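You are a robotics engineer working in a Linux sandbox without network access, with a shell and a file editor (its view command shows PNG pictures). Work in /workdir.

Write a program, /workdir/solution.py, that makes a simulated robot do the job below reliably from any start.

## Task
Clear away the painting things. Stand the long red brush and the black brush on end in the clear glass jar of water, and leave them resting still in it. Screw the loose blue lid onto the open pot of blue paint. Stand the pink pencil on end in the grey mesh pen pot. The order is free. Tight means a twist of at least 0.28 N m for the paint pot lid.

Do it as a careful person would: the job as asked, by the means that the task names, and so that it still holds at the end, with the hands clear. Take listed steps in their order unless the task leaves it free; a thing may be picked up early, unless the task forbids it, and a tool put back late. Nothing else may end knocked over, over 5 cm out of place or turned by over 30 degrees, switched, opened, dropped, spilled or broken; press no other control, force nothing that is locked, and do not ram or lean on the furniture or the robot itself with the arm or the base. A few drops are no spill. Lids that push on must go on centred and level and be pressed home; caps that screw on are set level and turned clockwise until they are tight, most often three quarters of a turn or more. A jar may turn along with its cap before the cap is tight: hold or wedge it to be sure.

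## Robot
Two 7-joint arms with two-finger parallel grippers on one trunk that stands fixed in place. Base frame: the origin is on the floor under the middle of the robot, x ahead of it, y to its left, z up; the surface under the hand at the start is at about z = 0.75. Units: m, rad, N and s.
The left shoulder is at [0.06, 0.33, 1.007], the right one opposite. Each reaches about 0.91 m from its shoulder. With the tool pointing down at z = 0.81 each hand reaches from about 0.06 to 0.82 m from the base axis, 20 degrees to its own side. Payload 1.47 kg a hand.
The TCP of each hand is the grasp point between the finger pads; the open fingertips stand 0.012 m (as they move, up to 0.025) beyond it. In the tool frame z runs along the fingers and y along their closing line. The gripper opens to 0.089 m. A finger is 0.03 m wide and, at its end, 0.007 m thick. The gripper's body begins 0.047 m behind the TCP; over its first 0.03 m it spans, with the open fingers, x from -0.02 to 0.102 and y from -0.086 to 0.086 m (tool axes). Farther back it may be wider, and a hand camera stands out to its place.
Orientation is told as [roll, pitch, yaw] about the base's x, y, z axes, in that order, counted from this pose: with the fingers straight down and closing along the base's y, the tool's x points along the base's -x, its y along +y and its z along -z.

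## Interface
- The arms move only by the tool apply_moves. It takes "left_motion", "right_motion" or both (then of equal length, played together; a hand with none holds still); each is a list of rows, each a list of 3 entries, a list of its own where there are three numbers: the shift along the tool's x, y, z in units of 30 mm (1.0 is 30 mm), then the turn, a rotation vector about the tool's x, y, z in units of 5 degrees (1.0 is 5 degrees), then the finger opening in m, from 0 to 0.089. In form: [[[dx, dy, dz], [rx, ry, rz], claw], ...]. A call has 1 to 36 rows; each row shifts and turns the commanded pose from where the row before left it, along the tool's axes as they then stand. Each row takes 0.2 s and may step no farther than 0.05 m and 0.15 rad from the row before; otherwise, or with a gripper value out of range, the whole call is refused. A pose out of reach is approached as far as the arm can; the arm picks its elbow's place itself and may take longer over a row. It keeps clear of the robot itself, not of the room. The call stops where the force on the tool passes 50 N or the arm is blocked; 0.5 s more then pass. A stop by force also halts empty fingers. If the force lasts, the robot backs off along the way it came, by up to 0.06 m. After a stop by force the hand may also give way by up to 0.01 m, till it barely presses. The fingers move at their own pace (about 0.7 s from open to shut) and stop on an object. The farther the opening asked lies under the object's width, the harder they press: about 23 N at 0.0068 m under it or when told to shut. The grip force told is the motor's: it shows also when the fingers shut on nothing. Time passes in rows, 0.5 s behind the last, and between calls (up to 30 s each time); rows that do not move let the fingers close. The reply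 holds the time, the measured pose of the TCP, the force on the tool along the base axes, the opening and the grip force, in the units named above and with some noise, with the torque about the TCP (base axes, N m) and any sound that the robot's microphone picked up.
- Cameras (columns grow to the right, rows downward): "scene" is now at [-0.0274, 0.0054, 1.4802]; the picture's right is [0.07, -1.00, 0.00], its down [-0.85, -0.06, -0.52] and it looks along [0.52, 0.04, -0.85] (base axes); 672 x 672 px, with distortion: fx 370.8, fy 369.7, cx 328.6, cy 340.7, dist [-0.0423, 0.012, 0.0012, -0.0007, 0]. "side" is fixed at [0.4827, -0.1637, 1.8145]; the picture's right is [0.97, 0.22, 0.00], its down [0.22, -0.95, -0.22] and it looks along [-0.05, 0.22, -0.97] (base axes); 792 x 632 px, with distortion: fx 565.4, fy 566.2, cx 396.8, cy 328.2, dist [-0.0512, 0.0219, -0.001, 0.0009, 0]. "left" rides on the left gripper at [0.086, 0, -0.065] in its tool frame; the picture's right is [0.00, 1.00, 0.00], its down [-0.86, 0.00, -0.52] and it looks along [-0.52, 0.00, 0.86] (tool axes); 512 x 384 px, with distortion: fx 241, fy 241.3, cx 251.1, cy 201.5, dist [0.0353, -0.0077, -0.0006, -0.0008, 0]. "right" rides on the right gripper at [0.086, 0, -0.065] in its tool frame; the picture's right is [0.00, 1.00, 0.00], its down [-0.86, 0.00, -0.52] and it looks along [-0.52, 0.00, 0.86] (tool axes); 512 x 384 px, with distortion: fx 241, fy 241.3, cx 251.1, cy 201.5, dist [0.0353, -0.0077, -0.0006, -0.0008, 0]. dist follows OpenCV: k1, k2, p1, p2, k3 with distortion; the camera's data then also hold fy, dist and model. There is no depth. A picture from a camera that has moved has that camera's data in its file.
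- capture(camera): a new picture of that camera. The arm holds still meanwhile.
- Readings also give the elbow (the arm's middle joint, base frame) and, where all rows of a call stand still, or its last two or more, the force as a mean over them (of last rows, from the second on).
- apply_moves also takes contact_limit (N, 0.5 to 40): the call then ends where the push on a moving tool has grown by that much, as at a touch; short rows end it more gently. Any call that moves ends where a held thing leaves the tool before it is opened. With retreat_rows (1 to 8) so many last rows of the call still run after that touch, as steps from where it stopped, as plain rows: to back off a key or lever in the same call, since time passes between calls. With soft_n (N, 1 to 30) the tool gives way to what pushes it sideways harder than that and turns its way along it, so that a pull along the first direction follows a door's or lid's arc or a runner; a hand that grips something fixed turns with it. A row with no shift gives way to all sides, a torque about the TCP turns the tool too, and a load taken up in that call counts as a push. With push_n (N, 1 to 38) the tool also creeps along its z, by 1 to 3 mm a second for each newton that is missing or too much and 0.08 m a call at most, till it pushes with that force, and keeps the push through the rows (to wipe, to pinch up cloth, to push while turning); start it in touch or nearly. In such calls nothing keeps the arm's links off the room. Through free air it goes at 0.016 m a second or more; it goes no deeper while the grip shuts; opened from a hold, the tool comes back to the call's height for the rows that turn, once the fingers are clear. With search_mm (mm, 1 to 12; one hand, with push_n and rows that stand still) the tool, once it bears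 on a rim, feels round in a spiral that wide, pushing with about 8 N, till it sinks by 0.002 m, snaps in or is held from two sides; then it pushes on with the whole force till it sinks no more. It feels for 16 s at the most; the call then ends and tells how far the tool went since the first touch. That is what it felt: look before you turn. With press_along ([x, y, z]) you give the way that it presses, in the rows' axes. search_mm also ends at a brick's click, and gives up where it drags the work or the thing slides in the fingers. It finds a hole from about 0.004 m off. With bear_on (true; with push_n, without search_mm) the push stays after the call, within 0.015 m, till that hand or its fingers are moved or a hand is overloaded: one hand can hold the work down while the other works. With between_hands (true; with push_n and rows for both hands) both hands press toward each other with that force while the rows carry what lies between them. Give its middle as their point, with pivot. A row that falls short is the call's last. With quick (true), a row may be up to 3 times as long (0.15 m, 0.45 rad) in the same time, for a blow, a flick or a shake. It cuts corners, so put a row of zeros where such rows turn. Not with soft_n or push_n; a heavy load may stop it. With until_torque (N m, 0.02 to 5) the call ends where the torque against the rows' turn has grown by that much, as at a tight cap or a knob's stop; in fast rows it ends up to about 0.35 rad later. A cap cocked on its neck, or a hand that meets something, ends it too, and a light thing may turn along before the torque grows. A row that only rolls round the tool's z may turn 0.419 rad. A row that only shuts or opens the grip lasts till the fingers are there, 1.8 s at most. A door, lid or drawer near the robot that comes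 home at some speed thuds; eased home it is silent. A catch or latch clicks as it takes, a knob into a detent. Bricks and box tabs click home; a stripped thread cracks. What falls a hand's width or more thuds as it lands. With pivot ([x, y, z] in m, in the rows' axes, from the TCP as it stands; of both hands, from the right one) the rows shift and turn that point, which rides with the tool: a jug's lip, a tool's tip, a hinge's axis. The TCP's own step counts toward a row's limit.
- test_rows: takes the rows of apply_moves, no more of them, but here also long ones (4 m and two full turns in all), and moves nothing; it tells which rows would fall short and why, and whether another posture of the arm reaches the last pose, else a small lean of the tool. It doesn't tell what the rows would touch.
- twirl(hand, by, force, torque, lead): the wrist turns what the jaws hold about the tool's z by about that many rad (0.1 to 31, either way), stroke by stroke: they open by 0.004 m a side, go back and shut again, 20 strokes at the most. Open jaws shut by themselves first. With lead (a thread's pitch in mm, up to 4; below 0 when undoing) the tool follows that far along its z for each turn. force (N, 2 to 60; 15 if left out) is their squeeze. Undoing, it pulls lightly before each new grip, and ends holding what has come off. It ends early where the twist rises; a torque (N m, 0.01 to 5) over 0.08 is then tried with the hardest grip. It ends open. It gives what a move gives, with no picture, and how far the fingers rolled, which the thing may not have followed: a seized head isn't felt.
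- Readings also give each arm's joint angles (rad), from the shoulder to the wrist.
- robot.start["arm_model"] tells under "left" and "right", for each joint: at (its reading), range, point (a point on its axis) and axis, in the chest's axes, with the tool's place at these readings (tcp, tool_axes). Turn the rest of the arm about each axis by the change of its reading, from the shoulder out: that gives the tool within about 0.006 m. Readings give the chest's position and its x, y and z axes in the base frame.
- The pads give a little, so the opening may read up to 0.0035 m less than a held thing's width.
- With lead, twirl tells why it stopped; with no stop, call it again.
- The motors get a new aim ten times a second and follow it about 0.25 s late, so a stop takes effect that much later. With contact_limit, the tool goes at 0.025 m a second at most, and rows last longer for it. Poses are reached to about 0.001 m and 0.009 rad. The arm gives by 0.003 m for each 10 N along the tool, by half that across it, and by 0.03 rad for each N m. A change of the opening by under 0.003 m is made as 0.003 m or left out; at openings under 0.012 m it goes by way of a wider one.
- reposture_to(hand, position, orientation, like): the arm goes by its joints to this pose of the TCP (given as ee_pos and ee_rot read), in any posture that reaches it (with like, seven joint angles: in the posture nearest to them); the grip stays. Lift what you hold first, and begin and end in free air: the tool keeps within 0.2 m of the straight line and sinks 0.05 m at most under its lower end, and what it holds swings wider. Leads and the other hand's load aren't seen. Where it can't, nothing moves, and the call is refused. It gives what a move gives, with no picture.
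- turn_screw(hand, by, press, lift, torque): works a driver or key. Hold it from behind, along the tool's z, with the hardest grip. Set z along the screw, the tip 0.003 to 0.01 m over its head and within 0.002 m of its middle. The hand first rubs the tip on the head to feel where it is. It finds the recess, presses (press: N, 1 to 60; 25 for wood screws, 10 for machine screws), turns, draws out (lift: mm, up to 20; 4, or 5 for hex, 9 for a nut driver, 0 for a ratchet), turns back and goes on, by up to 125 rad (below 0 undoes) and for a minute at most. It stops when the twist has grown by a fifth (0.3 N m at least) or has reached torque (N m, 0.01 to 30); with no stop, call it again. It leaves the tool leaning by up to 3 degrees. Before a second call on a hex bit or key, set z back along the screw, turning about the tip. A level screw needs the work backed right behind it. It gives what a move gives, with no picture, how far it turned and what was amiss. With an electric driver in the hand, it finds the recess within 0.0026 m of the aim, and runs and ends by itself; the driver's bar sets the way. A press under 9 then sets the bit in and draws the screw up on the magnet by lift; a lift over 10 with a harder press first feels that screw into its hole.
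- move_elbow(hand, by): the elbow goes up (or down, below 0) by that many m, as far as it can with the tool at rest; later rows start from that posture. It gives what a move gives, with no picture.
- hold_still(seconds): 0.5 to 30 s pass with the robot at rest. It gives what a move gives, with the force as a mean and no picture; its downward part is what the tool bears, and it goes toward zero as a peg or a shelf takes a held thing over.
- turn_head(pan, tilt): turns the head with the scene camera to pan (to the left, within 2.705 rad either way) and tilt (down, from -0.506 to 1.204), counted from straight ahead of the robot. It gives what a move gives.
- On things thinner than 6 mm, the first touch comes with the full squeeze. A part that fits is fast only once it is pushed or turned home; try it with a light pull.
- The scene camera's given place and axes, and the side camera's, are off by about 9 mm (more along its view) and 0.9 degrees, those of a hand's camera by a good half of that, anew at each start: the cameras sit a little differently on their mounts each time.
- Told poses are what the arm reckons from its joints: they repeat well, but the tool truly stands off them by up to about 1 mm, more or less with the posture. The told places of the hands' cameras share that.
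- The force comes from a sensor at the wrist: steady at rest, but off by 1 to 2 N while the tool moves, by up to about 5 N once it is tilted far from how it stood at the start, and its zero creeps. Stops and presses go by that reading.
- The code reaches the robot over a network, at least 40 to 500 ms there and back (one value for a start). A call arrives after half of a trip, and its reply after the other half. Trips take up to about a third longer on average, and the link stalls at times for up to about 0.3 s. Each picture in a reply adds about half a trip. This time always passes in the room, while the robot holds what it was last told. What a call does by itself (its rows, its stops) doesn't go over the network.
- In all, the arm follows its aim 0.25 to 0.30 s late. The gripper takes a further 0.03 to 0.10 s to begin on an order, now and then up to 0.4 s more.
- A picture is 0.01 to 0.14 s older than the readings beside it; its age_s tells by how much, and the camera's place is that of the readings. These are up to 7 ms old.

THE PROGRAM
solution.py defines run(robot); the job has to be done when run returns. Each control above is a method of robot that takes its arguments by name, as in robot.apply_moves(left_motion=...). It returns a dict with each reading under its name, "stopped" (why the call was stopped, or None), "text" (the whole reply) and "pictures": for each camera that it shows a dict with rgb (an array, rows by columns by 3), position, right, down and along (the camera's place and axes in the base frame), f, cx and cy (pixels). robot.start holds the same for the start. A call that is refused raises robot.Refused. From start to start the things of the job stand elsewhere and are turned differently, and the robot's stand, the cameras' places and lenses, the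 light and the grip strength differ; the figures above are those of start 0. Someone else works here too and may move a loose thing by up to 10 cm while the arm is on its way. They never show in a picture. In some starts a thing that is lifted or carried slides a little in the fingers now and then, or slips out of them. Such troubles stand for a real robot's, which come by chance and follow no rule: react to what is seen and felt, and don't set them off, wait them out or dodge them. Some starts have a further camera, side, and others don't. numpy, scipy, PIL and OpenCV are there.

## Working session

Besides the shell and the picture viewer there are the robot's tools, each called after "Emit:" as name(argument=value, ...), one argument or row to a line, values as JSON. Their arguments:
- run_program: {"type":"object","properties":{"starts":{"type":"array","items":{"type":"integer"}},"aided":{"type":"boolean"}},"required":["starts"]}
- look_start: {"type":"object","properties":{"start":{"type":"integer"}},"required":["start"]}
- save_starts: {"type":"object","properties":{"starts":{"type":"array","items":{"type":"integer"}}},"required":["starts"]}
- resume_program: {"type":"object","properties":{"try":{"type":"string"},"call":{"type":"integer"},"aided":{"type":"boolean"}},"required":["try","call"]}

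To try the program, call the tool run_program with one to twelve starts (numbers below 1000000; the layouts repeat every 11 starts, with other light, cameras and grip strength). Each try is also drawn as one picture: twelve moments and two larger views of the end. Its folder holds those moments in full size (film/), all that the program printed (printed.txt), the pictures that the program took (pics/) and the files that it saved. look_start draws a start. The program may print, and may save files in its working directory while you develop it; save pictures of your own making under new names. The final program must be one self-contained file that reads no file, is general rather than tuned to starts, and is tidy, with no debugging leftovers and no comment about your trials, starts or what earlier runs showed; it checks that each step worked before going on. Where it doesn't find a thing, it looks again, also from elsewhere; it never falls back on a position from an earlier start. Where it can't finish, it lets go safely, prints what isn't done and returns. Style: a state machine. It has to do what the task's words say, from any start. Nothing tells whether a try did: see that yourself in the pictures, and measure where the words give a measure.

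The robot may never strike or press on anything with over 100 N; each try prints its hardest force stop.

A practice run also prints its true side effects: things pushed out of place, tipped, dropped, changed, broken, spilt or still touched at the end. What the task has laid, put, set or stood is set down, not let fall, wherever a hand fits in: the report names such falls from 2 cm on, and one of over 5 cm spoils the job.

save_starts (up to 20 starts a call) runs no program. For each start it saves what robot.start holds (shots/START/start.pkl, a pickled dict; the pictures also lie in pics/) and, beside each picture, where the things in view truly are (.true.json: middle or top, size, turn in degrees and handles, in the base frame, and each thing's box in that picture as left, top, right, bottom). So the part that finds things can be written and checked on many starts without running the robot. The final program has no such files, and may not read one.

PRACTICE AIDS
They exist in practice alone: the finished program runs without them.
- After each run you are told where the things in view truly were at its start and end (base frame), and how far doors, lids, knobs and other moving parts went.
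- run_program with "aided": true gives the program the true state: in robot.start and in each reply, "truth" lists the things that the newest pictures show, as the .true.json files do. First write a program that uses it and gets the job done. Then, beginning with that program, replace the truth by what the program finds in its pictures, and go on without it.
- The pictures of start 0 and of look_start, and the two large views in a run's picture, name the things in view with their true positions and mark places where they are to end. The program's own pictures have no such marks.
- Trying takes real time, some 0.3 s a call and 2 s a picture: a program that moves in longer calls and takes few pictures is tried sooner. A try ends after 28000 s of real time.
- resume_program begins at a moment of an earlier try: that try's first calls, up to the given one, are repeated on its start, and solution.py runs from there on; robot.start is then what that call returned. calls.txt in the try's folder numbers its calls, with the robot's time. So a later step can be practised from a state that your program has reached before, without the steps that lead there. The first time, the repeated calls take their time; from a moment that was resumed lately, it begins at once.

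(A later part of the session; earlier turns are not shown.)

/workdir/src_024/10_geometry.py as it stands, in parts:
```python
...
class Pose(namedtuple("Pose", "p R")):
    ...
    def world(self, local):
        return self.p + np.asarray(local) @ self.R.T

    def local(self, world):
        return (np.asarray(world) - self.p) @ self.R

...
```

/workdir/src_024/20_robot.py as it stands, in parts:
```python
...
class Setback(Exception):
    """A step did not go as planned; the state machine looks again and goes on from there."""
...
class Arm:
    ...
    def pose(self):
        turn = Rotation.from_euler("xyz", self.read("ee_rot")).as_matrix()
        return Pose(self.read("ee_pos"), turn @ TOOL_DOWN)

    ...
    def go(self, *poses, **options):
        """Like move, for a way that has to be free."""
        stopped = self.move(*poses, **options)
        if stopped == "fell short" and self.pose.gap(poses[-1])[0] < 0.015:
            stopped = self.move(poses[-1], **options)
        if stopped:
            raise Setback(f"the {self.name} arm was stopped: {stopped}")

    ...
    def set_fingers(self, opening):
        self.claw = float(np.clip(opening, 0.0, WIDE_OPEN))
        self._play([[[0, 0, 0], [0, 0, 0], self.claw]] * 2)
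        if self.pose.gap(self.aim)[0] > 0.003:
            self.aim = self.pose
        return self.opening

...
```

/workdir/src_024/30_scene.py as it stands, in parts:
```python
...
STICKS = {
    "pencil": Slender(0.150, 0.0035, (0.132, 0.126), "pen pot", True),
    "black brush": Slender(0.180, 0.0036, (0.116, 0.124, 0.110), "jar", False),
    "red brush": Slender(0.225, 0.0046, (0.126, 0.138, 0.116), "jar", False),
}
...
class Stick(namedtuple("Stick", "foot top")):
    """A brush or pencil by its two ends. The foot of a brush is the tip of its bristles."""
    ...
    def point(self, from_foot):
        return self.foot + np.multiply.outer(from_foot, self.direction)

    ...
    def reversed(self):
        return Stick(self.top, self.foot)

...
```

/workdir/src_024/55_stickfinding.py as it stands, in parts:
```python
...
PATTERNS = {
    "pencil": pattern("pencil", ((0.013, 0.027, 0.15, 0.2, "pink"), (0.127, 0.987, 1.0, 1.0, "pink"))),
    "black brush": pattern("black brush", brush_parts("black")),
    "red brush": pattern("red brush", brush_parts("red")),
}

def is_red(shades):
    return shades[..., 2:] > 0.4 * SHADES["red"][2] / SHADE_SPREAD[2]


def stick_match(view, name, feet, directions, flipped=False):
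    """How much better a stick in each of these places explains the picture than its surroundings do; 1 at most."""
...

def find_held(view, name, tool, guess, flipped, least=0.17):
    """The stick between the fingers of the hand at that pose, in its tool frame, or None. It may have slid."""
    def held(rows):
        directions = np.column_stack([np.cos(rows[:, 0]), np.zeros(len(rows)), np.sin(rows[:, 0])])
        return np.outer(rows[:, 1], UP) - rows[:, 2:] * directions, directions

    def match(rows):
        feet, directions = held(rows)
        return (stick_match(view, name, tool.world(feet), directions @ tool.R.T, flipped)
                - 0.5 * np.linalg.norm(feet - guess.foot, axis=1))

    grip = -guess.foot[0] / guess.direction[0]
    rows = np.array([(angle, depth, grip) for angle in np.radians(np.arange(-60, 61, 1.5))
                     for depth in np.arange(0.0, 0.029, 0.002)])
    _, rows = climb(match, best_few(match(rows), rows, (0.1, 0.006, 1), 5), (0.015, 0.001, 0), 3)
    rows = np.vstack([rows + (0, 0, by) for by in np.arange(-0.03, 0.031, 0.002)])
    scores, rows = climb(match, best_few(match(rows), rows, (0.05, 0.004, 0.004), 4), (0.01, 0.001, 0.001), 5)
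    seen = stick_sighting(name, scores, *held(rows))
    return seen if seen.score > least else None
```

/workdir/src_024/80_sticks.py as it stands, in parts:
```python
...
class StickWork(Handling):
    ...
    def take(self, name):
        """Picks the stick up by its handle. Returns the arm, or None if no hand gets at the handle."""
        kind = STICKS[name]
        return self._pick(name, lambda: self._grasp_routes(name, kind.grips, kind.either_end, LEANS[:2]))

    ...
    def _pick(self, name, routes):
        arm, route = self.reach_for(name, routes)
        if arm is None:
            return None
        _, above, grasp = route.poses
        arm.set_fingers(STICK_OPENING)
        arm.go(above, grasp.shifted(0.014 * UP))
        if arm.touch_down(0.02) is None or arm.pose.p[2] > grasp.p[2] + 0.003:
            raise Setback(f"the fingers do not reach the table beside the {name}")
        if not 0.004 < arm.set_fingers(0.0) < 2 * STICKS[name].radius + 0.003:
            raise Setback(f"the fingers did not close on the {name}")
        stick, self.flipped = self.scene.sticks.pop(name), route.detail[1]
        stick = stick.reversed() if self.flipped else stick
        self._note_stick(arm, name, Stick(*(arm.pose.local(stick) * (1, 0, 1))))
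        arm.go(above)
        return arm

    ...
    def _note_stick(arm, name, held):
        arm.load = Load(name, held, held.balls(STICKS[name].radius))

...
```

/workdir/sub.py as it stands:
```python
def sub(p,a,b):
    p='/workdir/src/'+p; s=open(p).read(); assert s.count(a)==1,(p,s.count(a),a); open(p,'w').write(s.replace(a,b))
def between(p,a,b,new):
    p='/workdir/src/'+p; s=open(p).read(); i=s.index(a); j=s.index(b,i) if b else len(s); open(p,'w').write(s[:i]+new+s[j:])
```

```bash
cd /workdir && python3 - <<'E'
from sub import *
sub('55_stickfinding.py','''def is_red(shades):''','''def stick_width(name, from_foot):
    places, radii, _, weights = PATTERNS[name]
    return 2 * np.interp(from_foot, places[weights > 0], radii[weights > 0])


def is_red(shades):''')
sub('55_stickfinding.py','''def find_held(view''','''def off_lengthwise(view, name, stick, flipped):
    """Whether the picture shows the stick well away from that place, along its own line."""
    offsets = np.arange(-0.12, 0.121, 0.002)
    scores = stick_match(view, name, stick.point(offsets), np.tile(stick.direction, (len(offsets), 1)), flipped)
    return scores.max() > 0.08 + max(0.02, scores[np.abs(offsets) < 0.011].max())


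def find_held(view''')
between('80_sticks.py','''        if not 0.004 < arm.set_fingers(0.0)''','''        arm.go(above)
        return arm''','''        kind, (grip, self.flipped, *_) = STICKS[name], route.detail
        width = stick_width(name, kind.length - grip if self.flipped else grip)
        if not max(0.004, width - 0.0012) < arm.set_fingers(0.0) < 2 * kind.radius + 0.003:
            raise Setback(f"the fingers did not close on the {name} where they should")
        stick = self.scene.sticks[name].reversed() if self.flipped else self.scene.sticks[name]
        held = Stick(*(arm.pose.local(stick) * (1, 0, 1)))
        if off_lengthwise(self.eyes.take(arm), name, Stick(*arm.pose.world(held)), self.flipped):
            raise Setback(f"the {name} has been moved along its length")
        del self.scene.sticks[name]
        self._note_stick(arm, name, held)
''')
E
cat > v/t_along2.py <<'E'
import sys; sys.path.insert(0,'/workdir'); sys.path.insert(0,'/workdir/v')
from t_along import *
rows=[]
for s,e,w,held,true in rec:
    if e['opening']<0.002: continue
    name=e['name']; L=STICKS[name].length
    by=e['by']-true
    guess=Stick(*(np.array(held)+e['by']*held.direction))
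    g=STICKS[name].grips[0]
    thin=not max(0.004,stick_width(name,L-g if e['flipped'] else g)-0.0012)<e['opening']
    rows.append((name,round(1e3*by),'T' if thin else '', 'P' if off_lengthwise(w,name,guess,e['flipped']) else ''))
for n in STICKS: print(n,' '.join('%d%s%s'%r[1:] for r in sorted(rows) if r[0]==n))
# the same pictures with a right guess must raise no alarm
print('false',[(s,e['name'],round(1e3*e['by'])) for s,e,w,held,true in rec if e['opening']>0.002 and off_lengthwise(w,e['name'],held,e['flipped'])])
E
python3 v/t_along2.py
```

```text
pencil -99P -97P -94P -87P -87P -66P -65P -59P -58 -53P -43P -41P -26P -18 -16P -15 -14 -14 -12 -11 -8 -3 -2 -2 -2 -2 -2 -2 -2 -2 -1 -1 0 2 3 4 5 5 6 9 9 11 13 24
black brush -93P -92P -91P -85P -77P -67P -63P -53P -42P -38P -35P -35P -22P -20 -19 -16 -13 -5 -2 -2 -1 -1 -1 0 0 1 1 3 3 18 21 27 49T 54T 56T
red brush -108P -99P -97P -89P -88P -75P -71P -58P -48P -40 -40P -36P -35P -31P -30P -28P -26 -20 -17 -16 -16 -11 -3 -2 -2 -1 -1 -1 -1 0 0 1 6 11 15 26 27 55T 56T 59TP 70T
false []
```

```bash
cd /workdir; cat src/10_geometry.py; sed -n '1,20p;52,300p' src/30_scene.py
```

```text
"""Clears away the painting things.

The lid is screwed onto the paint pot, the pencil is stood in the pen pot and both brushes are stood, bristles down,
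in the jar. Everything is found with the hands' cameras. ClearAway, at the end of the file, is the state machine:
each step is checked by sight or by touch, and after a setback it looks the table over afresh and goes on from there.
"""
import enum
import functools
import itertools
import math
from collections import Counter, namedtuple

import cv2
import numpy as np
from scipy.optimize import least_squares
from scipy.spatial import cKDTree
from scipy.spatial.transform import Rotation
from scipy.special import erf

# ---------------------------------------------------------------------------- geometry

HANDS = ("left", "right")
OTHER = {"left": "right", "right": "left"}
UP = np.array([0.0, 0.0, 1.0])
TOOL_DOWN = np.diag([-1.0, 1.0, -1.0])
TABLE = 0.75
WIDE_OPEN = 0.089
rad = math.radians


def unit(v):
    v = np.asarray(v, float)
    return v / np.maximum(np.linalg.norm(v, axis=-1, keepdims=True), 1e-12)


def heading(angle):
    return np.array([math.cos(angle), math.sin(angle), 0.0])


def around(step, first=0):
    """Angles all the way round, from degrees."""
    return np.radians(np.arange(first, first + 360, step))


def ring(centre, radius, count):
    angles = around(360 / count)
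    return centre + radius * np.column_stack([np.cos(angles), np.sin(angles), np.zeros(count)])


def rotation(vector):
    return Rotation.from_rotvec(vector).as_matrix()


def rotation_vector(matrix):
    return Rotation.from_matrix(matrix).as_rotvec()


def tool_axes(z, x):
    """The orientation with the fingers along z and the camera towards x."""
    z = unit(z)
    x = unit(x - np.dot(x, z) * z)
    return np.column_stack([x, np.cross(z, x), z])


def at_height(xy, height):
    return np.array([xy[0], xy[1], TABLE + height])


def segment_distance(points, a, b):
    along = np.clip(np.sum((points - a) * (b - a), axis=-1) / (np.sum((b - a) ** 2, axis=-1) + 1e-12), 0.0, 1.0)
    return np.linalg.norm(points - a - along[..., None] * (b - a), axis=-1)


class Pose(namedtuple("Pose", "p R")):
    """A place and the axes there, as the columns of R."""

    def world(self, local):
        return self.p + np.asarray(local) @ self.R.T

    def local(self, world):
        return (np.asarray(world) - self.p) @ self.R

    def shifted(self, by):
        return Pose(self.p + by, self.R)

    def turned(self, vector, about):
        turn = rotation(vector)
        return Pose(about + turn @ (self.p - about), turn @ self.R)

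    def backed(self, by):
        return self.shifted(-by * self.R[:, 2])

    def leaned(self, angle):
        """With the wrist leaned towards the robot, for a longer reach."""
        return self.turned((0.0, -angle, 0.0), self.p)

    def gap(self, goal):
        return np.linalg.norm(goal.p - self.p), np.linalg.norm(rotation_vector(self.R.T @ goal.R))


def subdivide(poses, step, turn):
    """The poses with others put in between, no farther apart than step and turn."""
    path = [poses[0]]
    for a, b in zip(poses, poses[1:]):
        shift, turning = b.p - a.p, rotation_vector(a.R.T @ b.R)
        count = max(1, math.ceil(np.linalg.norm(shift) / step), math.ceil(np.linalg.norm(turning) / turn))
        shares = np.arange(1, count + 1)[:, None] / count
        path += map(Pose, a.p + shares * shift, a.R @ rotation(shares * turning))
    return path


# --------------------------------------------------------------------- the robot's shape

FINGER_HALF_WIDTH = 0.016
LINK_BALLS, CAMERA_BALLS = 10, 6
CAMERA_PLACE = np.array([0.086, 0.0, -0.065])
CAMERA_AXES = np.column_stack([[0, 1, 0], unit([-0.857, 0, -0.515]), unit([-0.515, 0, 0.857])])


def fingertip(opening):
    """How far the fingertips stand beyond the TCP; the fingers swing on links."""
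    return math.sqrt(0.055 ** 2 - (opening / 2 - 0.009) ** 2) - 0.0304


def balls(xs, ys, zs, radius):
    return [(x, y, z, radius) for x in xs for y in ys for z in zs]


def ball_chain(a, b, radius, count):
    return [(*point, radius) for point in np.linspace(a, b, count)]


@functools.lru_cache(maxsize=None)
def hand_balls(opening):
    """The hand as balls (x, y, z, radius) in the tool frame."""
    tip, half = fingertip(opening), opening / 2
    across = np.linspace(-0.0125, 0.0125, 4)
    shape = []
    for side in (-1, 1):
        knuckle = (0.0, side * (0.047 + 0.35 * opening), -0.038 - 0.34 * opening)
        shape += balls(across, [side * (half + 0.0035)], [tip - 0.0035, tip - 0.009], 0.0035)
        shape += balls([-0.0095, 0, 0.0095], [side * (half + 0.0065)],
                       tip - np.array([0.017, 0.026, 0.035]), 0.0065)
        shape += balls([-0.006, 0.006], [side * (half + 0.008)], [tip - 0.047, tip - 0.06], 0.009)
        shape += ball_chain((0, side * (half + 0.012), tip - 0.046), knuckle, 0.008, 5)
        shape += ball_chain(knuckle, (0, side * 0.04, -0.085), 0.009, 4)
        shape += balls([-0.011, 0.011], side * np.array([0.009, 0.026, 0.043]), [-0.056], 0.01)
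    for z, radius, reach in ((-0.07, 0.023, 0.029), (-0.09, 0.028, 0.023), (-0.115, 0.033, 0.016)):
        shape += balls([0], [-reach, 0, reach], [z], radius)
    shape += balls([0], [0], np.linspace(-0.145, -0.27, 6), 0.042)
    shape += [(0, 0.045, -0.165, 0.014)]
    shape += balls([-0.05], [-0.01, 0.01], [-0.087, -0.1, -0.113], 0.009)
    shape += ball_chain((0.035, 0, -0.12), (0.08, 0, -0.088), 0.008, 5)
    shape += [(0.093, 0, -0.077, 0.021)]
    return np.array(shape)


def place_balls(shape, p, R):
    """Balls of the tool frame in the base frame, for one pose or for many."""
    centres = np.asarray(p)[..., None, :] + shape[:, :3] @ np.swapaxes(R, -1, -2)
    radii = np.broadcast_to(shape[:, 3:], centres.shape[:-1] + (1,))
    return np.concatenate([centres, radii], axis=-1)


def lowest(balls):
    return (balls[..., 2] - balls[..., 3]).min()


class Kinematics:
    """One arm's joints. All methods work on many postures (rows of seven angles) at once."""

    def __init__(self, model, chest):
        self.zero = np.array(model["at"])
        self.low, self.high = np.array(model["range"]).T
        self.points = chest.world(model["point"])
        self.axes = unit(np.array(model["axis"]) @ chest.R.T)
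        self.tool = Pose(chest.world(model["tcp"]), chest.R @ np.array(model["tool_axes"]).T)
        self.shoulder = self.points[0]

    def forward(self, postures):
        """Each joint's point and axis, and the tool's place and axes."""
        count = len(postures)
        turn, shift = np.tile(np.eye(3), (count, 1, 1)), np.zeros((count, 3))
        points, axes = np.empty((count, 7, 3)), np.empty((count, 7, 3))
        for j, (point, axis) in enumerate(zip(self.points, self.axes)):
            points[:, j], axes[:, j] = turn @ point + shift, turn @ axis
            angle = (postures[:, j] - self.zero[j])[:, None, None]
            cross = np.cross(np.eye(3), axis)
            turn = turn @ (np.eye(3) + np.sin(angle) * cross + (1 - np.cos(angle)) * (cross @ cross))
            shift = points[:, j] - turn @ point
        return points, axes, turn @ self.tool.p + shift, turn @ self.tool.R

    def solve(self, p, R, postures, rounds):
        """Postures near the given ones that reach the poses, and which of them do."""
        for _ in range(rounds + 1):
            solved = postures
            points, axes, tcp, tool = self.forward(postures)
            error = np.hstack([p - tcp, 0.3 * rotation_vector(R @ np.swapaxes(tool, 1, 2))])
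            slopes = np.concatenate([np.cross(axes, tcp[:, None] - points), 0.3 * axes], axis=2)
            normal = np.swapaxes(slopes, 1, 2) @ slopes + 2e-4 * np.eye(6)
            step = (slopes @ np.linalg.solve(normal, error[..., None]))[..., 0]
            step /= np.maximum(1.0, np.abs(step).max(axis=1, keepdims=True) / 0.6)
            postures = np.clip(postures + step, self.low, self.high)
        return solved, np.linalg.norm(error, axis=1) < 0.002

    def limit_margin(self, postures):
        return np.minimum(postures - self.low, self.high - postures).min(axis=-1)

    @staticmethod
    def link_balls(points, axes):
        """The upper arm, the forearm and the wrist as balls."""
        shoulder, elbow, wrist = points[:, 1], points[:, 3], points[:, 5]
        forearm = wrist + axes[:, 4] * np.sum((elbow - wrist) * axes[:, 4], axis=1, keepdims=True)
        parts = [(shoulder + (elbow - shoulder) * s, 0.085) for s in (0.35, 0.7, 1.0)]
        parts += [(forearm + (wrist - forearm) * s, 0.068) for s in np.linspace(0, 0.8, 5)]
        parts += [(wrist + axes[:, 5] * s, 0.052) for s in (-0.035, 0.035)]
        return np.stack([np.column_stack([c, np.full(len(c), r)]) for c, r in parts], axis=1)
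# ------------------------------------------------------------------------ what is where

Round = namedtuple("Round", "radius height bore floor")
ROUNDS = {
    "jar": Round(0.033, 0.088, 0.029, 0.004),
    "pen pot": Round(0.040, 0.098, 0.037, 0.004),
    "open pot": Round(0.026, 0.050, 0.0, 0.0),
    "closed pot": Round(0.026, 0.056, 0.0, 0.0),
    "lid": Round(0.024, 0.012, 0.0, 0.0),
}
Slender = namedtuple("Slender", "length radius grips vessel either_end")
STICKS = {
    "pencil": Slender(0.150, 0.0035, (0.132, 0.126), "pen pot", True),
    "black brush": Slender(0.180, 0.0036, (0.116, 0.124, 0.110), "jar", False),
    "red brush": Slender(0.225, 0.0046, (0.126, 0.138, 0.116), "jar", False),
}
CLUTTER_HEIGHT = 0.035
NEAR_EDGE = 0.46


class Scene:
    """The things of the job as last seen, and everything else that the arms must keep off."""

    def __init__(self):
        self.rounds = {}
        self.sticks = {}
        self.clutter = None

    def move_round(self, name, xy):
        """Notes a round thing's new place. What stands in it has gone along."""
        shift = np.append(xy - self.rounds[name], 0.0)
        self.rounds[name] = xy
        for inside, stick in self.sticks.items():
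            if stick.stands and STICKS[inside].vessel == name:
                self.sticks[inside] = Stick(stick.foot + shift, stick.top + shift)

    def balls(self, ignore=()):
        """The round things, roughly, as balls."""
        chains = [ball_chain(at_height(xy, 0.01), at_height(xy, ROUNDS[name].height - 0.01), ROUNDS[name].radius, 4)
                  for name, xy in self.rounds.items() if name not in ignore]
        return np.reshape(chains, (-1, 4)) + (0, 0, 0, 0.004)

    def clearance(self, balls, ignore=()):
        """The least gap between the balls (last two axes) and whatever is not ignored."""
        points = balls[..., :3]
        gaps = [cylinder_distance(points, (-0.03, 0.0), 0.08, 1.6)]
        if "table" not in ignore:
            gaps.append(points[..., 2] - TABLE)
        gaps += [cylinder_distance(points, xy, ROUNDS[name].radius, TABLE + ROUNDS[name].height)
                 for name, xy in self.rounds.items() if name not in ignore]
        gaps += [segment_distance(points, *stick) - STICKS[name].radius
                 for name, stick in self.sticks.items() if name not in ignore]
        return (np.min(gaps, axis=0) - balls[..., 3]).min(axis=-1)

    def clutter_gap(self, balls):
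        """Like clearance, to whatever on the table is not bare wood and no thing of the job."""
        above = np.maximum(balls[..., 2] - TABLE - CLUTTER_HEIGHT, 0)
        return (np.hypot(self.clutter.distance(balls), above) - balls[..., 3]).min(axis=-1)

    def tightness(self, shape, poses, least, wanted, ignore=()):
        """The cost of moving the balls through the poses: infinite with a gap under the least."""
        path = subdivide(poses, 0.015, 0.12)
        balls = place_balls(shape, np.array([a.p for a in path]), np.array([a.R for a in path]))
        gap = self.clearance(balls, ignore).min()
        if gap < least:
            return math.inf
        return squeeze(gap, wanted) + 0.5 * squeeze(max(self.clutter_gap(balls).min(), 0.0), 0.012)


def squeeze(gap, wanted):
    """The cost of passing nearer to something than wanted."""
    return 3.0 * np.maximum(0.0, 1.0 - gap / wanted) ** 2


def gap_between(balls, others):
    """The least gap between the balls (last two axes) and one set of others."""
    gaps = np.full(balls.shape[:-1], np.inf)
    for radius in np.unique(others[:, 3]):
        near, _ = cKDTree(others[others[:, 3] == radius, :3]).query(balls[..., :3], distance_upper_bound=0.3)
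        gaps = np.minimum(gaps, near - radius)
    return (gaps - balls[..., 3]).min(axis=-1)


# ----------------------------------------------------------------------------- planning

Route = namedtuple("Route", "cost poses detail")
Plan = namedtuple("Plan", "cost arm route postures")
USUAL_POSTURE = np.array([0.4, 0.2, -0.2, 1.9, 0.0, 1.0, 0.0])
POSTURE_SPREAD = np.array([0.7, 0.5, 0.7, 0.4, 1.1, 0.6, 1.8])
ENOUGH_PLANS = 4


class Planner:
    """Chooses among routes (tool poses joined by straight lines) and travels to their start."""

    def __init__(self, body, scene):
        self.body, self.scene = body, scene
        self.random = np.random.default_rng(0)
        self.variety = 0.0

    def plans(self, arm, routes, most=48, tries=14, keep_off=None):
        """The routes that the arm can follow, its links clear of the balls to keep off, the best first.

        With some variety, a step that has failed is not done in just the same way again."""
        routes = sorted((route._replace(cost=route.cost + self.variety * self.random.random())
                         for route in routes if route.cost < math.inf), key=lambda route: route.cost)
        found = []
        for first in range(0, len(routes), most):
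            found += self._follow(arm, routes[first:first + most], tries, keep_off)
            if len(found) >= ENOUGH_PLANS:
                break
        return sorted(found, key=lambda plan: plan.cost)

    def _follow(self, arm, routes, tries, keep_off):
        kinematics = arm.kinematics
        count = len(routes) * tries
        postures = USUAL_POSTURE + self.random.normal(size=(count, 7)) * POSTURE_SPREAD
        postures[::tries] = arm.posture
        postures = np.clip(postures, kinematics.low + 0.1, kinematics.high - 0.1)
        alive, strain, passed = np.ones(count, bool), np.zeros(count), []
        for k in range(len(routes[0].poses)):
            p = np.repeat([route.poses[k].p for route in routes], tries, axis=0)
            R = np.repeat([route.poses[k].R for route in routes], tries, axis=0)
            before = postures
            postures, reached = kinematics.solve(p, R, postures, 8 if k else 25)
            points, axes, _, _ = kinematics.forward(postures)
            links = kinematics.link_balls(points, axes)
            room = self.scene.clearance(links)
            if keep_off is not None:
                room = np.minimum(room, gap_between(links, keep_off) - 0.03)
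            margin = kinematics.limit_margin(postures)
            alive &= reached & (margin > 0.12) & (room > 0.012) & (postures[:, 3] > 0.52)
            alive &= (postures[:, 3] < 2.85) & (points[:, 3, 2] > TABLE + 0.25)
            if k:
                alive &= np.abs(postures - before).max(axis=1) < 1.2
            strain = np.maximum(strain, 2.0 * np.maximum(0, 0.5 - margin) + 15 * np.maximum(0, 0.06 - room)
                                + 3.0 * (1.32 - points[:, 3, 2]) + 0.12 * np.abs(postures[:, 2])
                                + 1.5 * np.maximum(0, 0.12 - arm.side * points[:, 3, 1])
                                + 0.8 * np.maximum(0, np.abs(postures[:, 3] - 1.8) - 0.6)
                                + 0.6 * np.maximum(0, np.abs(postures[:, 4]) - 1.5))
            passed.append(postures)
        passed = np.stack(passed, axis=1)
        cost = strain + 0.03 * np.abs(passed[:, 0] - arm.posture).sum(axis=1)
        cost = np.where(alive, cost, np.inf).reshape(len(routes), tries)
        return [Plan(route.cost + cost[i].min(), arm, route, passed[i * tries + cost[i].argmin()])
                for i, route in enumerate(routes) if np.isfinite(cost[i].min())]

    def arm_balls(self, arm, postures, opening=None):
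        points, axes, p, R = arm.kinematics.forward(postures)
        return np.concatenate([Kinematics.link_balls(points, axes), place_balls(arm.shape(opening), p, R)], axis=1)

    def room(self, arm, postures, bounds=0.8):
        """How far the whole arm keeps from the scene, the other arm, its own base and the bounds of the workplace."""
        balls = self.arm_balls(arm, postures)
        room = np.minimum(self.scene.clearance(balls), gap_between(balls, self.body.other(arm).balls()))
        far_end = balls[:, 7:]
        for each in self.body.arms.values():
            base = cylinder_distance(far_end, each.kinematics.shoulder, 0.075, each.kinematics.shoulder[2] + 0.07)
            room = np.minimum(room, (base - far_end[..., 3]).min(axis=1))
        reach = (np.hypot(balls[..., 0] - 0.2, 0.8 * balls[..., 1]) + balls[..., 3]).max(axis=1)
        return np.minimum(room, bounds - reach)

    def _leg_is_free(self, arm, a, b):
        postures = np.linspace(a, b, 3 + int(np.abs(b - a).max() / 0.05))
        room = self.room(arm, postures)
        steps = np.arange(len(room))
        wanted = np.minimum(0.04, np.minimum(room[0] + 0.004 * steps, room[-1] + 0.004 * steps[::-1]) - 0.006)
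        return bool(np.all(room >= wanted))

    def _raised(self, arm, posture, by):
        _, _, p, R = arm.kinematics.forward(posture[None])
        raised, reached = arm.kinematics.solve(p + by * UP, R, posture[None], 12)
        return [raised[0]] if reached[0] else []

    def _ways(self, arm, goal):
        start = arm.posture
        yield [goal]
        for by in (0.05, 0.1, 0.15):
            out, into = self._raised(arm, start, by), self._raised(arm, goal, by)
            yield from (out + [goal], into + [goal], out + into + [goal])
        kinematics = arm.kinematics
        for spread in np.linspace(0.15, 0.7, 40):
            via = (start + goal) / 2 + self.random.normal(size=7) * spread
            via[1] -= 0.3
            via = np.clip(via, kinematics.low + 0.15, kinematics.high - 0.15)
            if self.room(arm, via[None])[0] > 0.05:
                yield from ([via, goal], out + [via] + into + [goal])

    @staticmethod
    def _strays(arm, postures):
        """Whether the hand swings high, or out past the table's edge, on its way through the postures."""
        path = np.vstack([np.linspace(a, b, 15) for a, b in zip(postures, postures[1:])])
        x, y, z = arm.kinematics.forward(path)[2].T
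        return (x.min() < min(x[0], x[-1], NEAR_EDGE) - 0.02 or z.max() > max(z[0], z[-1]) + 0.16
                or np.abs(y).max() > max(abs(y[0]), abs(y[-1]), 0.5) + 0.03)

    def travel(self, plan, over_table=False):
        """Takes the arm to the start of the plan's route. Returns False if no way is free."""
        arm, goal = plan.arm, plan.postures[0]
        if self.room(arm, goal[None], bounds=0.88)[0] < 0.008:
            return False
        for way in self._ways(arm, goal):
            if over_table and self._strays(arm, [arm.posture] + way):
                continue
            if all(self._leg_is_free(arm, a, b) for a, b in zip([arm.posture] + way, way)):
                return all(arm.swing(via) for via in way[:-1]) and arm.swing(goal, plan.route.poses[0])
        return False

    def try_to_begin(self, plans):
        """Travels to the start of the best plan that the robot agrees to. Returns that plan, or None.

        What the hand holds is carried over the table and no higher than need be, if there is such a way."""
        for choosy, plan in itertools.product((True, False), plans[:8]):
            arm, poses = plan.arm, plan.route.poses
            if self.travel(plan, choosy and arm.load is not None) and (len(poses) < 2 or arm.reaches(*poses[1:])):
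                return plan
        return None

    def begin(self, plans, what):
        plan = self.try_to_begin(plans)
        if plan is None:
            raise Setback(f"found no way to {what}")
        return plan

    def _try_to_park(self, arm):
        place = np.array([0.34, 0.50 * arm.side, TABLE + 0.33])
        routes = [Route(0.0, [Pose(place, tool_axes(-UP, heading(angle)))], None) for angle in around(45)]
        return np.linalg.norm(arm.pose.p - place) < 0.01 or self.try_to_begin(self.plans(arm, routes))

    def park(self, arm):
        """Puts the arm out of the way, high at its own side. If the other arm bars the way, that one goes first."""
        if not (self._try_to_park(arm) or self._try_to_park(self.body.other(arm)) and self._try_to_park(arm)):
            raise Setback(f"found no way to park the {arm.name} arm")
```

```bash
cd /workdir && cat src/75_lid.py
```

```text
# ------------------------------------------------------------------------------ the lid

LID = ROUNDS["lid"]
POTS = ("open pot", "closed pot")
LID_OPENING, POT_OPENING, ASKEW_LID_OPENING = 0.062, 0.07, 0.076
SQUEEZE = 0.018
LID_IN_HAND = 0.0115
LID_TOP_ON_RIM = 0.062
LID_TOP_SEATED = 0.060
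LID_TOP_SCREWED = 0.054
POT_WEIGHT = 1.0
LID_LEANS = [Lean(rad(up), rad(down)) for up, down in ((0, 0), (-12, 0), (12, 0), (-12, -12), (12, 12))]
MOST_TURN = rad(450)
TIGHT_AIM, TIGHT_ENOUGH, TIGHT_AT_LEAST = 0.45, 0.39, 0.33
Sweep = namedtuple("Sweep", "heading turn")
Stroke = namedtuple("Stroke", "heading first last")


def grasp_from_above(xy, height, angle, lean, width):
    """The pose with the fingertips down at that height, when they have closed to the width."""
    R = tool_axes(-UP, heading(angle)) @ rotation([0, lean, 0])
    return Pose(at_height(xy, height + FINGER_HALF_WIDTH * abs(math.sin(lean))), R).backed(fingertip(width))


class LidWork(Handling):
    """Puts the lid on the paint pot and screws it tight."""

    @staticmethod
    def _grip_round(arm, name, way, opening):
        """Comes in through the poses, the last stretch slowly, and closes on the lid or the pot."""
        width = 2 * ROUNDS[name].radius
        arm.set_fingers(opening)
        arm.go(*way[:-1])
        if arm.move(way[-1], step=0.005, contact_limit=4):
            if arm.pose.gap(way[-1])[0] > 0.006:
                raise Setback(f"the fingers do not get round the {name}")
            arm.go(arm.aim.backed(0.003))
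        if abs(arm.set_fingers(width - SQUEEZE) - width) > 0.004:
            raise Setback(f"the fingers did not close on the {name}")

    def _taking_routes(self):
        """Down onto the lid on the table. The hand leans only for a longer reach."""
        routes = []
        for angle, lean in itertools.product(around(15), LID_LEANS):
            raised, grasp = (grasp_from_above(self.scene.rounds["lid"], 0.0009, angle, by, 0.047) for by in lean)
            way = [raised.shifted(0.1 * UP), grasp.shifted(0.03 * UP), grasp]
            cost = self.scene.tightness(hand_balls(LID_OPENING), way, 0.003, 0.02, ("table", "lid"))
            routes.append(Route(cost + 4 * abs(lean.up) + 20 * abs(lean.down), way, (angle, *lean)))
        return routes

    def _seating_routes(self, pot, opening=LID_OPENING):
        """Down onto the pot, turned so that the wrist has room for a long turn of the lid."""
        place, routes = at_height(pot, LID_TOP_SCREWED + LID_IN_HAND), []
        for angle, turn in itertools.product(around(10), np.radians([200, 100, 40])):
            seated = Pose(place, tool_axes(-UP, heading(angle)))
            way = [seated.shifted(0.085 * UP)] + [seated.turned(-part * UP, place) for part in np.linspace(0, turn, 5)]
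            cost = self.scene.tightness(hand_balls(opening), way, 0.003, 0.015, POTS)
            routes.append(Route(cost - turn, way, Sweep(angle, turn)))
        return routes

    def seaters(self, pot):
        """The arms that can set the lid onto the pot, if it stands there."""
        routes = self._seating_routes(pot)
        return [arm for arm in self.body.arms.values() if self.planner.plans(arm, routes)]

    def take(self, preferred):
        """Picks the lid up, with a preferred arm if one gets at it. Returns the arm and whether the lid is upturned."""
        for arms in (preferred, None):
            arm, route = self.reach_for("lid", self._taking_routes, arms)
            if arm:
                break
        else:
            raise Setback("no hand gets at the lid")
        top = at_height(self.scene.rounds["lid"], LID.height)
        upturned = is_hollow(self.eyes.take(arm), top)
        self._grip_round(arm, "lid", route.poses, LID_OPENING)
        self._note_lid(arm, arm.pose.local(top))
        del self.scene.rounds["lid"]
        arm.go(*route.poses[1::-1])
        return arm, upturned

    def _handover_route(self, giver, place, roll):
        """The giver holds the lid out sideways. The detail is the routes on which the other hand can take it."""
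        R = tool_axes((0, -giver.side, 0), UP) @ rotation([0, 0, roll])
        give = Pose(place - R @ (giver.load.place + (0, 0, LID.height)), R)
        takes = []
        for side in (-1, 1):
            take = Pose(place, tool_axes(-R[:, 2], side * R[:, 1])).backed(LID_IN_HAND)
            way = [take.backed(0.1), take.backed(0.03), take]
            takes.append(Route(self.scene.tightness(hand_balls(WIDE_OPEN), way, 0.02, 0.06), way, None))
        way = [give, give.backed(0.1)]
        cost = self.scene.tightness(giver.shape(), way, 0.02, 0.06) + min(take.cost for take in takes)
        return Route(cost + 6 * (place[2] - TABLE) + abs(place[1]), way, takes)

    def turn_over(self, giver):
        """Hands the upturned lid to the other hand, which takes it from the opposite side. Returns that arm."""
        taker = self.body.other(giver)
        self.planner.park(taker)
        routes = [self._handover_route(giver, at_height((x, y), height), roll) for x, y, height, roll
                  in itertools.product((0.5, 0.58), (-0.1, 0.0, 0.1), (0.17, 0.24, 0.31), around(90, 45))]
        giving = self.planner.begin(self.planner.plans(giver, routes), "hold the lid out").route
        taking = self.planner.begin(self.planner.plans(taker, giving.detail, tries=40), "take the lid over").route
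        if not giver.holds():
            raise Setback("the lid has slipped out of the fingers")
        self._grip_round(taker, "lid", taking.poses, LID_OPENING)
        self._note_lid(taker, np.array([0.0, 0.0, LID_IN_HAND]))
        giver.release(LID_OPENING)
        giver.go(giving.poses[1])
        giver.set_fingers(WIDE_OPEN)
        self.planner.park(giver)
        return taker

    def hover_over_lid_on_pot(self):
        """Returns the arm that has gone over the closed pot and its way down, or None for both."""
        return self.reach_for("closed pot",
                              lambda: self._seating_routes(self.scene.rounds["closed pot"], ASKEW_LID_OPENING))

    def grip_on_pot(self, arm, route):
        """Closes on the lid where it lies on the pot."""
        top = at_height(self.scene.rounds["closed pot"], LID_TOP_SCREWED + 0.003)
        grasp = Pose(at_height(top, LID_TOP_SCREWED + LID_IN_HAND), route.poses[1].R)
        self._grip_round(arm, "lid", [grasp.shifted(0.04 * UP), grasp], ASKEW_LID_OPENING)
        self._note_lid(arm, arm.pose.local(top))

    def take_off(self, arm, route):
        """Lifts a lid that lies askew off the pot and lays it on the table."""
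        unloaded = arm.weight()
        self.grip_on_pot(arm, route)
        arm.go(arm.aim.shifted(0.012 * UP), step=0.004)
        if arm.weight() - unloaded > 0.6 * POT_WEIGHT:
            arm.feel(arm.aim.shifted(-0.02 * UP))
            arm.release(ASKEW_LID_OPENING)
            raise Setback("the pot comes along with the lid")
        self.scene.rounds["open pot"] = self.scene.rounds.pop("closed pot")
        arm.go(route.poses[0])
        self.lay_down(arm)

    @staticmethod
    def _note_lid(arm, top):
        arm.load = Load("lid", top, np.column_stack([ring(top + (0, 0, 0.006), 0.018, 12), np.full(12, 0.006)]))

    def _see_held_lid(self, arm, view):
        """The middle of the lid's top in the base frame, if the lid still lies well in the fingers."""
        disc = fit_lid(view, arm.pose.world(arm.load.place), LID_IN_FINGERS) if arm.holds() else None
        if disc is None:
            raise Setback("the lid is not seen to lie level in the fingers")
        top = arm.pose.local(disc.centre)
        self._note_lid(arm, top)
        if disc.tilt > rad(4) or abs(top[0]) > 0.008 or abs(top[2] - LID_IN_HAND) > 0.006:
            raise Setback("the lid has slid in the fingers")
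        return disc.centre

    def seat(self, arm):
        """Sets the lid level onto the pot's neck. Returns the route, which tells how far the wrist may turn."""
        route, nudge, misses = self._plan_over_pot(arm), np.zeros(3), 0
        for _ in range(10):
            hover, view = route.poses[0], self.eyes.take(arm)
            top = self._see_held_lid(arm, view)
            self.eyes.locate(view, "open pot")
            over_rim = at_height(self.scene.rounds["open pot"], LID_TOP_ON_RIM + 0.005)
            if np.linalg.norm((over_rim - top)[:2]) > 0.015:
                route = self._plan_over_pot(arm)
                continue
            arm.settle(Pose(arm.pose.p + over_rim + nudge - top, hover.R))
            bearing = arm.touch_down(0.018, force=3.0)
            if bearing is not None:
                if self._is_seated(arm):
                    return route
                # A lid that is off centre bears on the rim with the side to which it has to go.
                nudge += 0.0011 * unit((bearing - arm.pose.R @ arm.load.place) * (1, 1, 0))
                misses += 1
                if misses > 3:
                    arm.move(arm.aim, arm.aim, arm.aim, push_n=8, search_mm=4)
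                    if self._is_seated(arm):
                        return route
            arm.go(Pose(at_height(arm.pose.p, hover.p[2] - TABLE), hover.R))
        raise Setback("the lid does not go onto the pot")

    def _plan_over_pot(self, arm):
        plans = self.planner.plans(arm, self._seating_routes(self.scene.rounds["open pot"]))
        return self.planner.begin(plans, "get the lid over the pot").route

    def _is_seated(self, arm):
        if not arm.holds():
            raise Setback("the lid has slipped out of the fingers")
        reckoned = arm.pose.world(arm.load.place)
        disc = fit_lid(self.eyes.take(arm), reckoned, LID_IN_FINGERS_ON_POT)
        if disc and disc.tilt > rad(8):
            raise Setback("the lid has tilted in the fingers")
        return LID_TOP_SCREWED - 0.002 < (disc.centre if disc else reckoned)[2] - TABLE < LID_TOP_SEATED

    def start_thread(self, arm, route):
        """Turns the lid most of the way down, pressing so that the table holds the pot back."""
        axis, start = arm.pose.world(arm.load.place), arm.aim
        turning = [start.turned(-part * UP, axis) for part in np.linspace(0, route.detail.turn, 26)]
        arm.move(*[start] * 4, *turning, turn=0.15, push_n=12)
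        self.scene.rounds.pop("open pot", None)
        self.scene.rounds["closed pot"] = arm.pose.world(arm.load.place)[:2]
        arm.release(LID_OPENING)
        arm.go(arm.aim.shifted(0.06 * UP))
        arm.set_fingers(WIDE_OPEN)
        self._check_lid(arm, LID_TOP_SEATED)

    def sits_right(self, arm, highest=LID_TOP_SEATED):
        """Whether the lid is seen level, the right way up and no higher on the pot than it should be."""
        view, top = self.eyes.take(arm), at_height(self.scene.rounds["closed pot"], LID_TOP_SCREWED)
        disc = fit_lid(view, top, FACES["closed pot"])
        if disc is None or disc.tilt > rad(3) or is_hollow(view, disc.centre):
            return False
        self.scene.rounds["closed pot"] = disc.centre[:2]
        return LID_TOP_SCREWED - 0.004 < disc.centre[2] - TABLE < highest

    def _check_lid(self, arm, highest):
        if not self.sits_right(arm, highest):
            raise Setback("the lid does not sit right on the pot")

    def _holding_route(self, pot, angle):
        """The hand that holds the pot comes in low along the heading, its camera on top."""
        u, pitch = heading(angle), rad(25)
        low, past = 0.003 + FINGER_HALF_WIDTH * math.cos(pitch), 0.010 - FINGER_HALF_WIDTH * math.sin(pitch)
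        hold = Pose(at_height(pot, low) + past * u, tool_axes(math.cos(pitch) * u - math.sin(pitch) * UP, UP))
        hold = hold.backed(fingertip(0.052))
        before = hold.shifted(0.03 * UP - 0.06 * u)
        way = [before.shifted(0.12 * UP), before, hold]
        return Route(self.scene.tightness(hand_balls(POT_OPENING), way, 0.004, 0.02, ("table", *POTS)), way, angle)

    def _turning_route(self, pot, stroke):
        """The hand that turns the lid leans away from the other one and swings round the pot's axis."""
        u, lean, axis = heading(stroke.heading), rad(22), at_height(pot, 0.044)
        grip = Pose(axis, tool_axes(-math.sin(lean) * u - math.cos(lean) * UP, u)).backed(fingertip(0.047))
        first, last = grip.turned(stroke.first * UP, axis), grip.turned(stroke.last * UP, axis)
        way = [first.backed(0.1).shifted(0.04 * u), first.backed(0.03), first, last, last.backed(0.09)]
        cost = self.scene.tightness(hand_balls(LID_OPENING), way, 0.004, 0.02, POTS)
        return Route(cost - 2 * (stroke.first - stroke.last), way, stroke)

    def _tightening_plans(self, pot):
        """Pairs of plans, for the holding arm and the turning arm, the best first."""
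        holding = [self._holding_route(pot, angle) for angle in around(10)]
        turning = [self._turning_route(pot, Stroke(route.detail, rad(first), rad(last)))
                   for route in holding if route.cost < math.inf for first, last in ((17, -17), (17, -1), (1, -17))]
        pairs = []
        for holder in self.body.arms.values():
            turner = self.body.other(holder)
            holds = {plan.route.detail: plan for plan in self.planner.plans(holder, holding, tries=24)}
            wanted = [route for route in turning if route.detail.heading in holds]
            for turn in self.planner.plans(turner, wanted, most=120, tries=20):
                hold = holds[turn.route.detail.heading]
                links = self.planner.arm_balls(turner, turn.postures)[:, :LINK_BALLS].reshape(-1, 4)
                gap = gap_between(self.planner.arm_balls(holder, hold.postures), links).min()
                if gap > 0.03:
                    pairs.append((hold.cost + turn.cost + squeeze(gap, 0.08), hold, turn))
        return [pair[1:] for pair in sorted(pairs, key=lambda pair: pair[0])]

    @property
    def pot_name(self):
        return "closed pot" if "closed pot" in self.scene.rounds else "open pot"

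    def _pot_passes(self, place):
        """Whether the pot can go straight to the place and stand there."""
        start, radius = self.scene.rounds[self.pot_name], ROUNDS[self.pot_name].radius
        path = np.array(ball_chain(at_height(start, 0.01), at_height(place, 0.01), radius, 10))
        return self.scene.clearance(path[1:], ("table", *POTS)) > 0.005

    def roomy_place(self):
        """The nearest place to which the pot can go straight and where the hands get at it."""
        pot, radius = self.scene.rounds[self.pot_name], ROUNDS[self.pot_name].radius
        for distance in (0.03, 0.06, 0.09, 0.12, 0.16):
            found = []
            for place in ring(at_height(pot, 0.0), distance, 12):
                if (self._pot_passes(place) and self.scene.clutter_gap(np.append(place, radius)[None]) > 0
                        and self.seaters(place)):
                    found += [(hold.cost + turn.cost, *place[:2]) for hold, turn in self._tightening_plans(place)[:1]]
            if found:
                return np.array(min(found)[1:])
        raise Setback("there is no room for the hands at the paint pot")

    def move_pot(self, place):
        """Takes the pot by its body and moves it, level and barely off the table, to the place."""
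        name = self.pot_name

        def routes():
            found = []
            for angle, lean in itertools.product(around(15), np.radians([0, -20, 20])):
                start = grasp_from_above(self.scene.rounds[name], 0.019, angle, lean, 0.052)
                end = grasp_from_above(place, 0.019, angle, lean, 0.052)
                way = [start.shifted(0.12 * UP), start.shifted(0.06 * UP), start, end, end.shifted(0.1 * UP)]
                cost = self.scene.tightness(hand_balls(POT_OPENING), way, 0.003, 0.02, ("table", name))
                found.append(Route(cost + abs(lean) if self._pot_passes(place) else math.inf, way, (angle, lean)))
            return found

        arm, route = self.reach_for(name, routes)
        if arm is None:
            raise Setback("no hand gets at the paint pot")
        end, away = route.poses[3:]
        self._grip_round(arm, name, route.poses[:3], POT_OPENING)
        arm.go(arm.aim.shifted(0.004 * UP), end.shifted(0.004 * UP), step=0.006)
        arm.feel(end.shifted(-0.01 * UP))
        self.scene.rounds[name] = place
        arm.release(POT_OPENING)
        arm.go(away)
        arm.set_fingers(WIDE_OPEN)
        self.eyes.locate(self.eyes.take(arm), name)

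    def tighten(self):
        """Holds the pot with one hand and turns the lid with the other. Returns the twist, or None without room."""
        planned = self.scene.rounds["closed pot"]
        for hold, turn in self._tightening_plans(planned)[:5]:
            holder, turner = hold.arm, turn.arm
            self.planner.park(holder)
            if (self.planner.travel(turn) and turner.reaches(*turn.route.poses[1:])
                    and self.planner.travel(hold) and holder.reaches(*hold.route.poses[1:])):
                break
        else:
            return None
        turner.set_fingers(LID_OPENING)
        holder.set_fingers(POT_OPENING)
        self.eyes.locate(self.eyes.take(turner), "closed pot")
        pot = self.scene.rounds["closed pot"]
        holding, turning = self._holding_route(pot, hold.route.detail), self._turning_route(pot, turn.route.detail)
        if np.linalg.norm(pot - planned) > 0.015 or holding.cost + turning.cost == math.inf:
            raise Setback("the paint pot has been moved")
        holder.go(*holding.poses[:2])
        holder.go(holding.poses[2], step=0.01, contact_limit=4)
        if abs(holder.set_fingers(0.035) - 0.051) > 0.004:
            raise Setback("the fingers did not close on the paint pot")
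        self.eyes.locate(self.eyes.take(turner), "closed pot")
        turning = self._turning_route(self.scene.rounds["closed pot"], turning.detail)
        twist = self._turn_till_tight(holder, turner, turning)
        turner.go(turner.aim.backed(0.09))
        holder.set_fingers(POT_OPENING)
        holder.go(*holding.poses[1::-1])
        for arm in (holder, turner):
            arm.set_fingers(WIDE_OPEN)
        self._check_lid(turner, LID_TOP_SCREWED + 0.003)
        return twist

    def _turn_till_tight(self, holder, turner, route):
        near, first = route.poses[1:3]
        axis, stroke = at_height(self.scene.rounds["closed pot"], 0.0), route.detail.first - route.detail.last

        def twist_now():
            return (turner.wrench_about(axis) - holder.wrench_about(axis))[1, 2] / 2

        turner.go(near)
        before = 0.0
        for _ in range(int(MOST_TURN / stroke)):
            if not holder.holds():
                raise Setback("the paint pot has slipped out of the fingers")
            turner.go(first, step=0.01, contact_limit=6)
            unloaded = twist_now()
            if abs(turner.set_fingers(2 * LID.radius - SQUEEZE) - 2 * LID.radius) > 0.003:
                raise Setback("the fingers did not close on the lid")
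            turned = twist = most = 0.0
            while turned < stroke and twist < TIGHT_AIM:
                turned = min(stroke, turned + rad(6 if twist < 0.2 else 3))
                turner.go(first.turned(-turned * UP, axis))
                twist = twist_now() - unloaded
                most = max(most, twist)
            turner.set_fingers(LID_OPENING)
            if most > (TIGHT_AT_LEAST if before > TIGHT_AT_LEAST else TIGHT_ENOUGH):
                return max(most, before)
            before = most
            turner.go(turner.aim.backed(0.015), first.backed(0.015))
        raise Setback("the lid turns on and on without getting tight")
```

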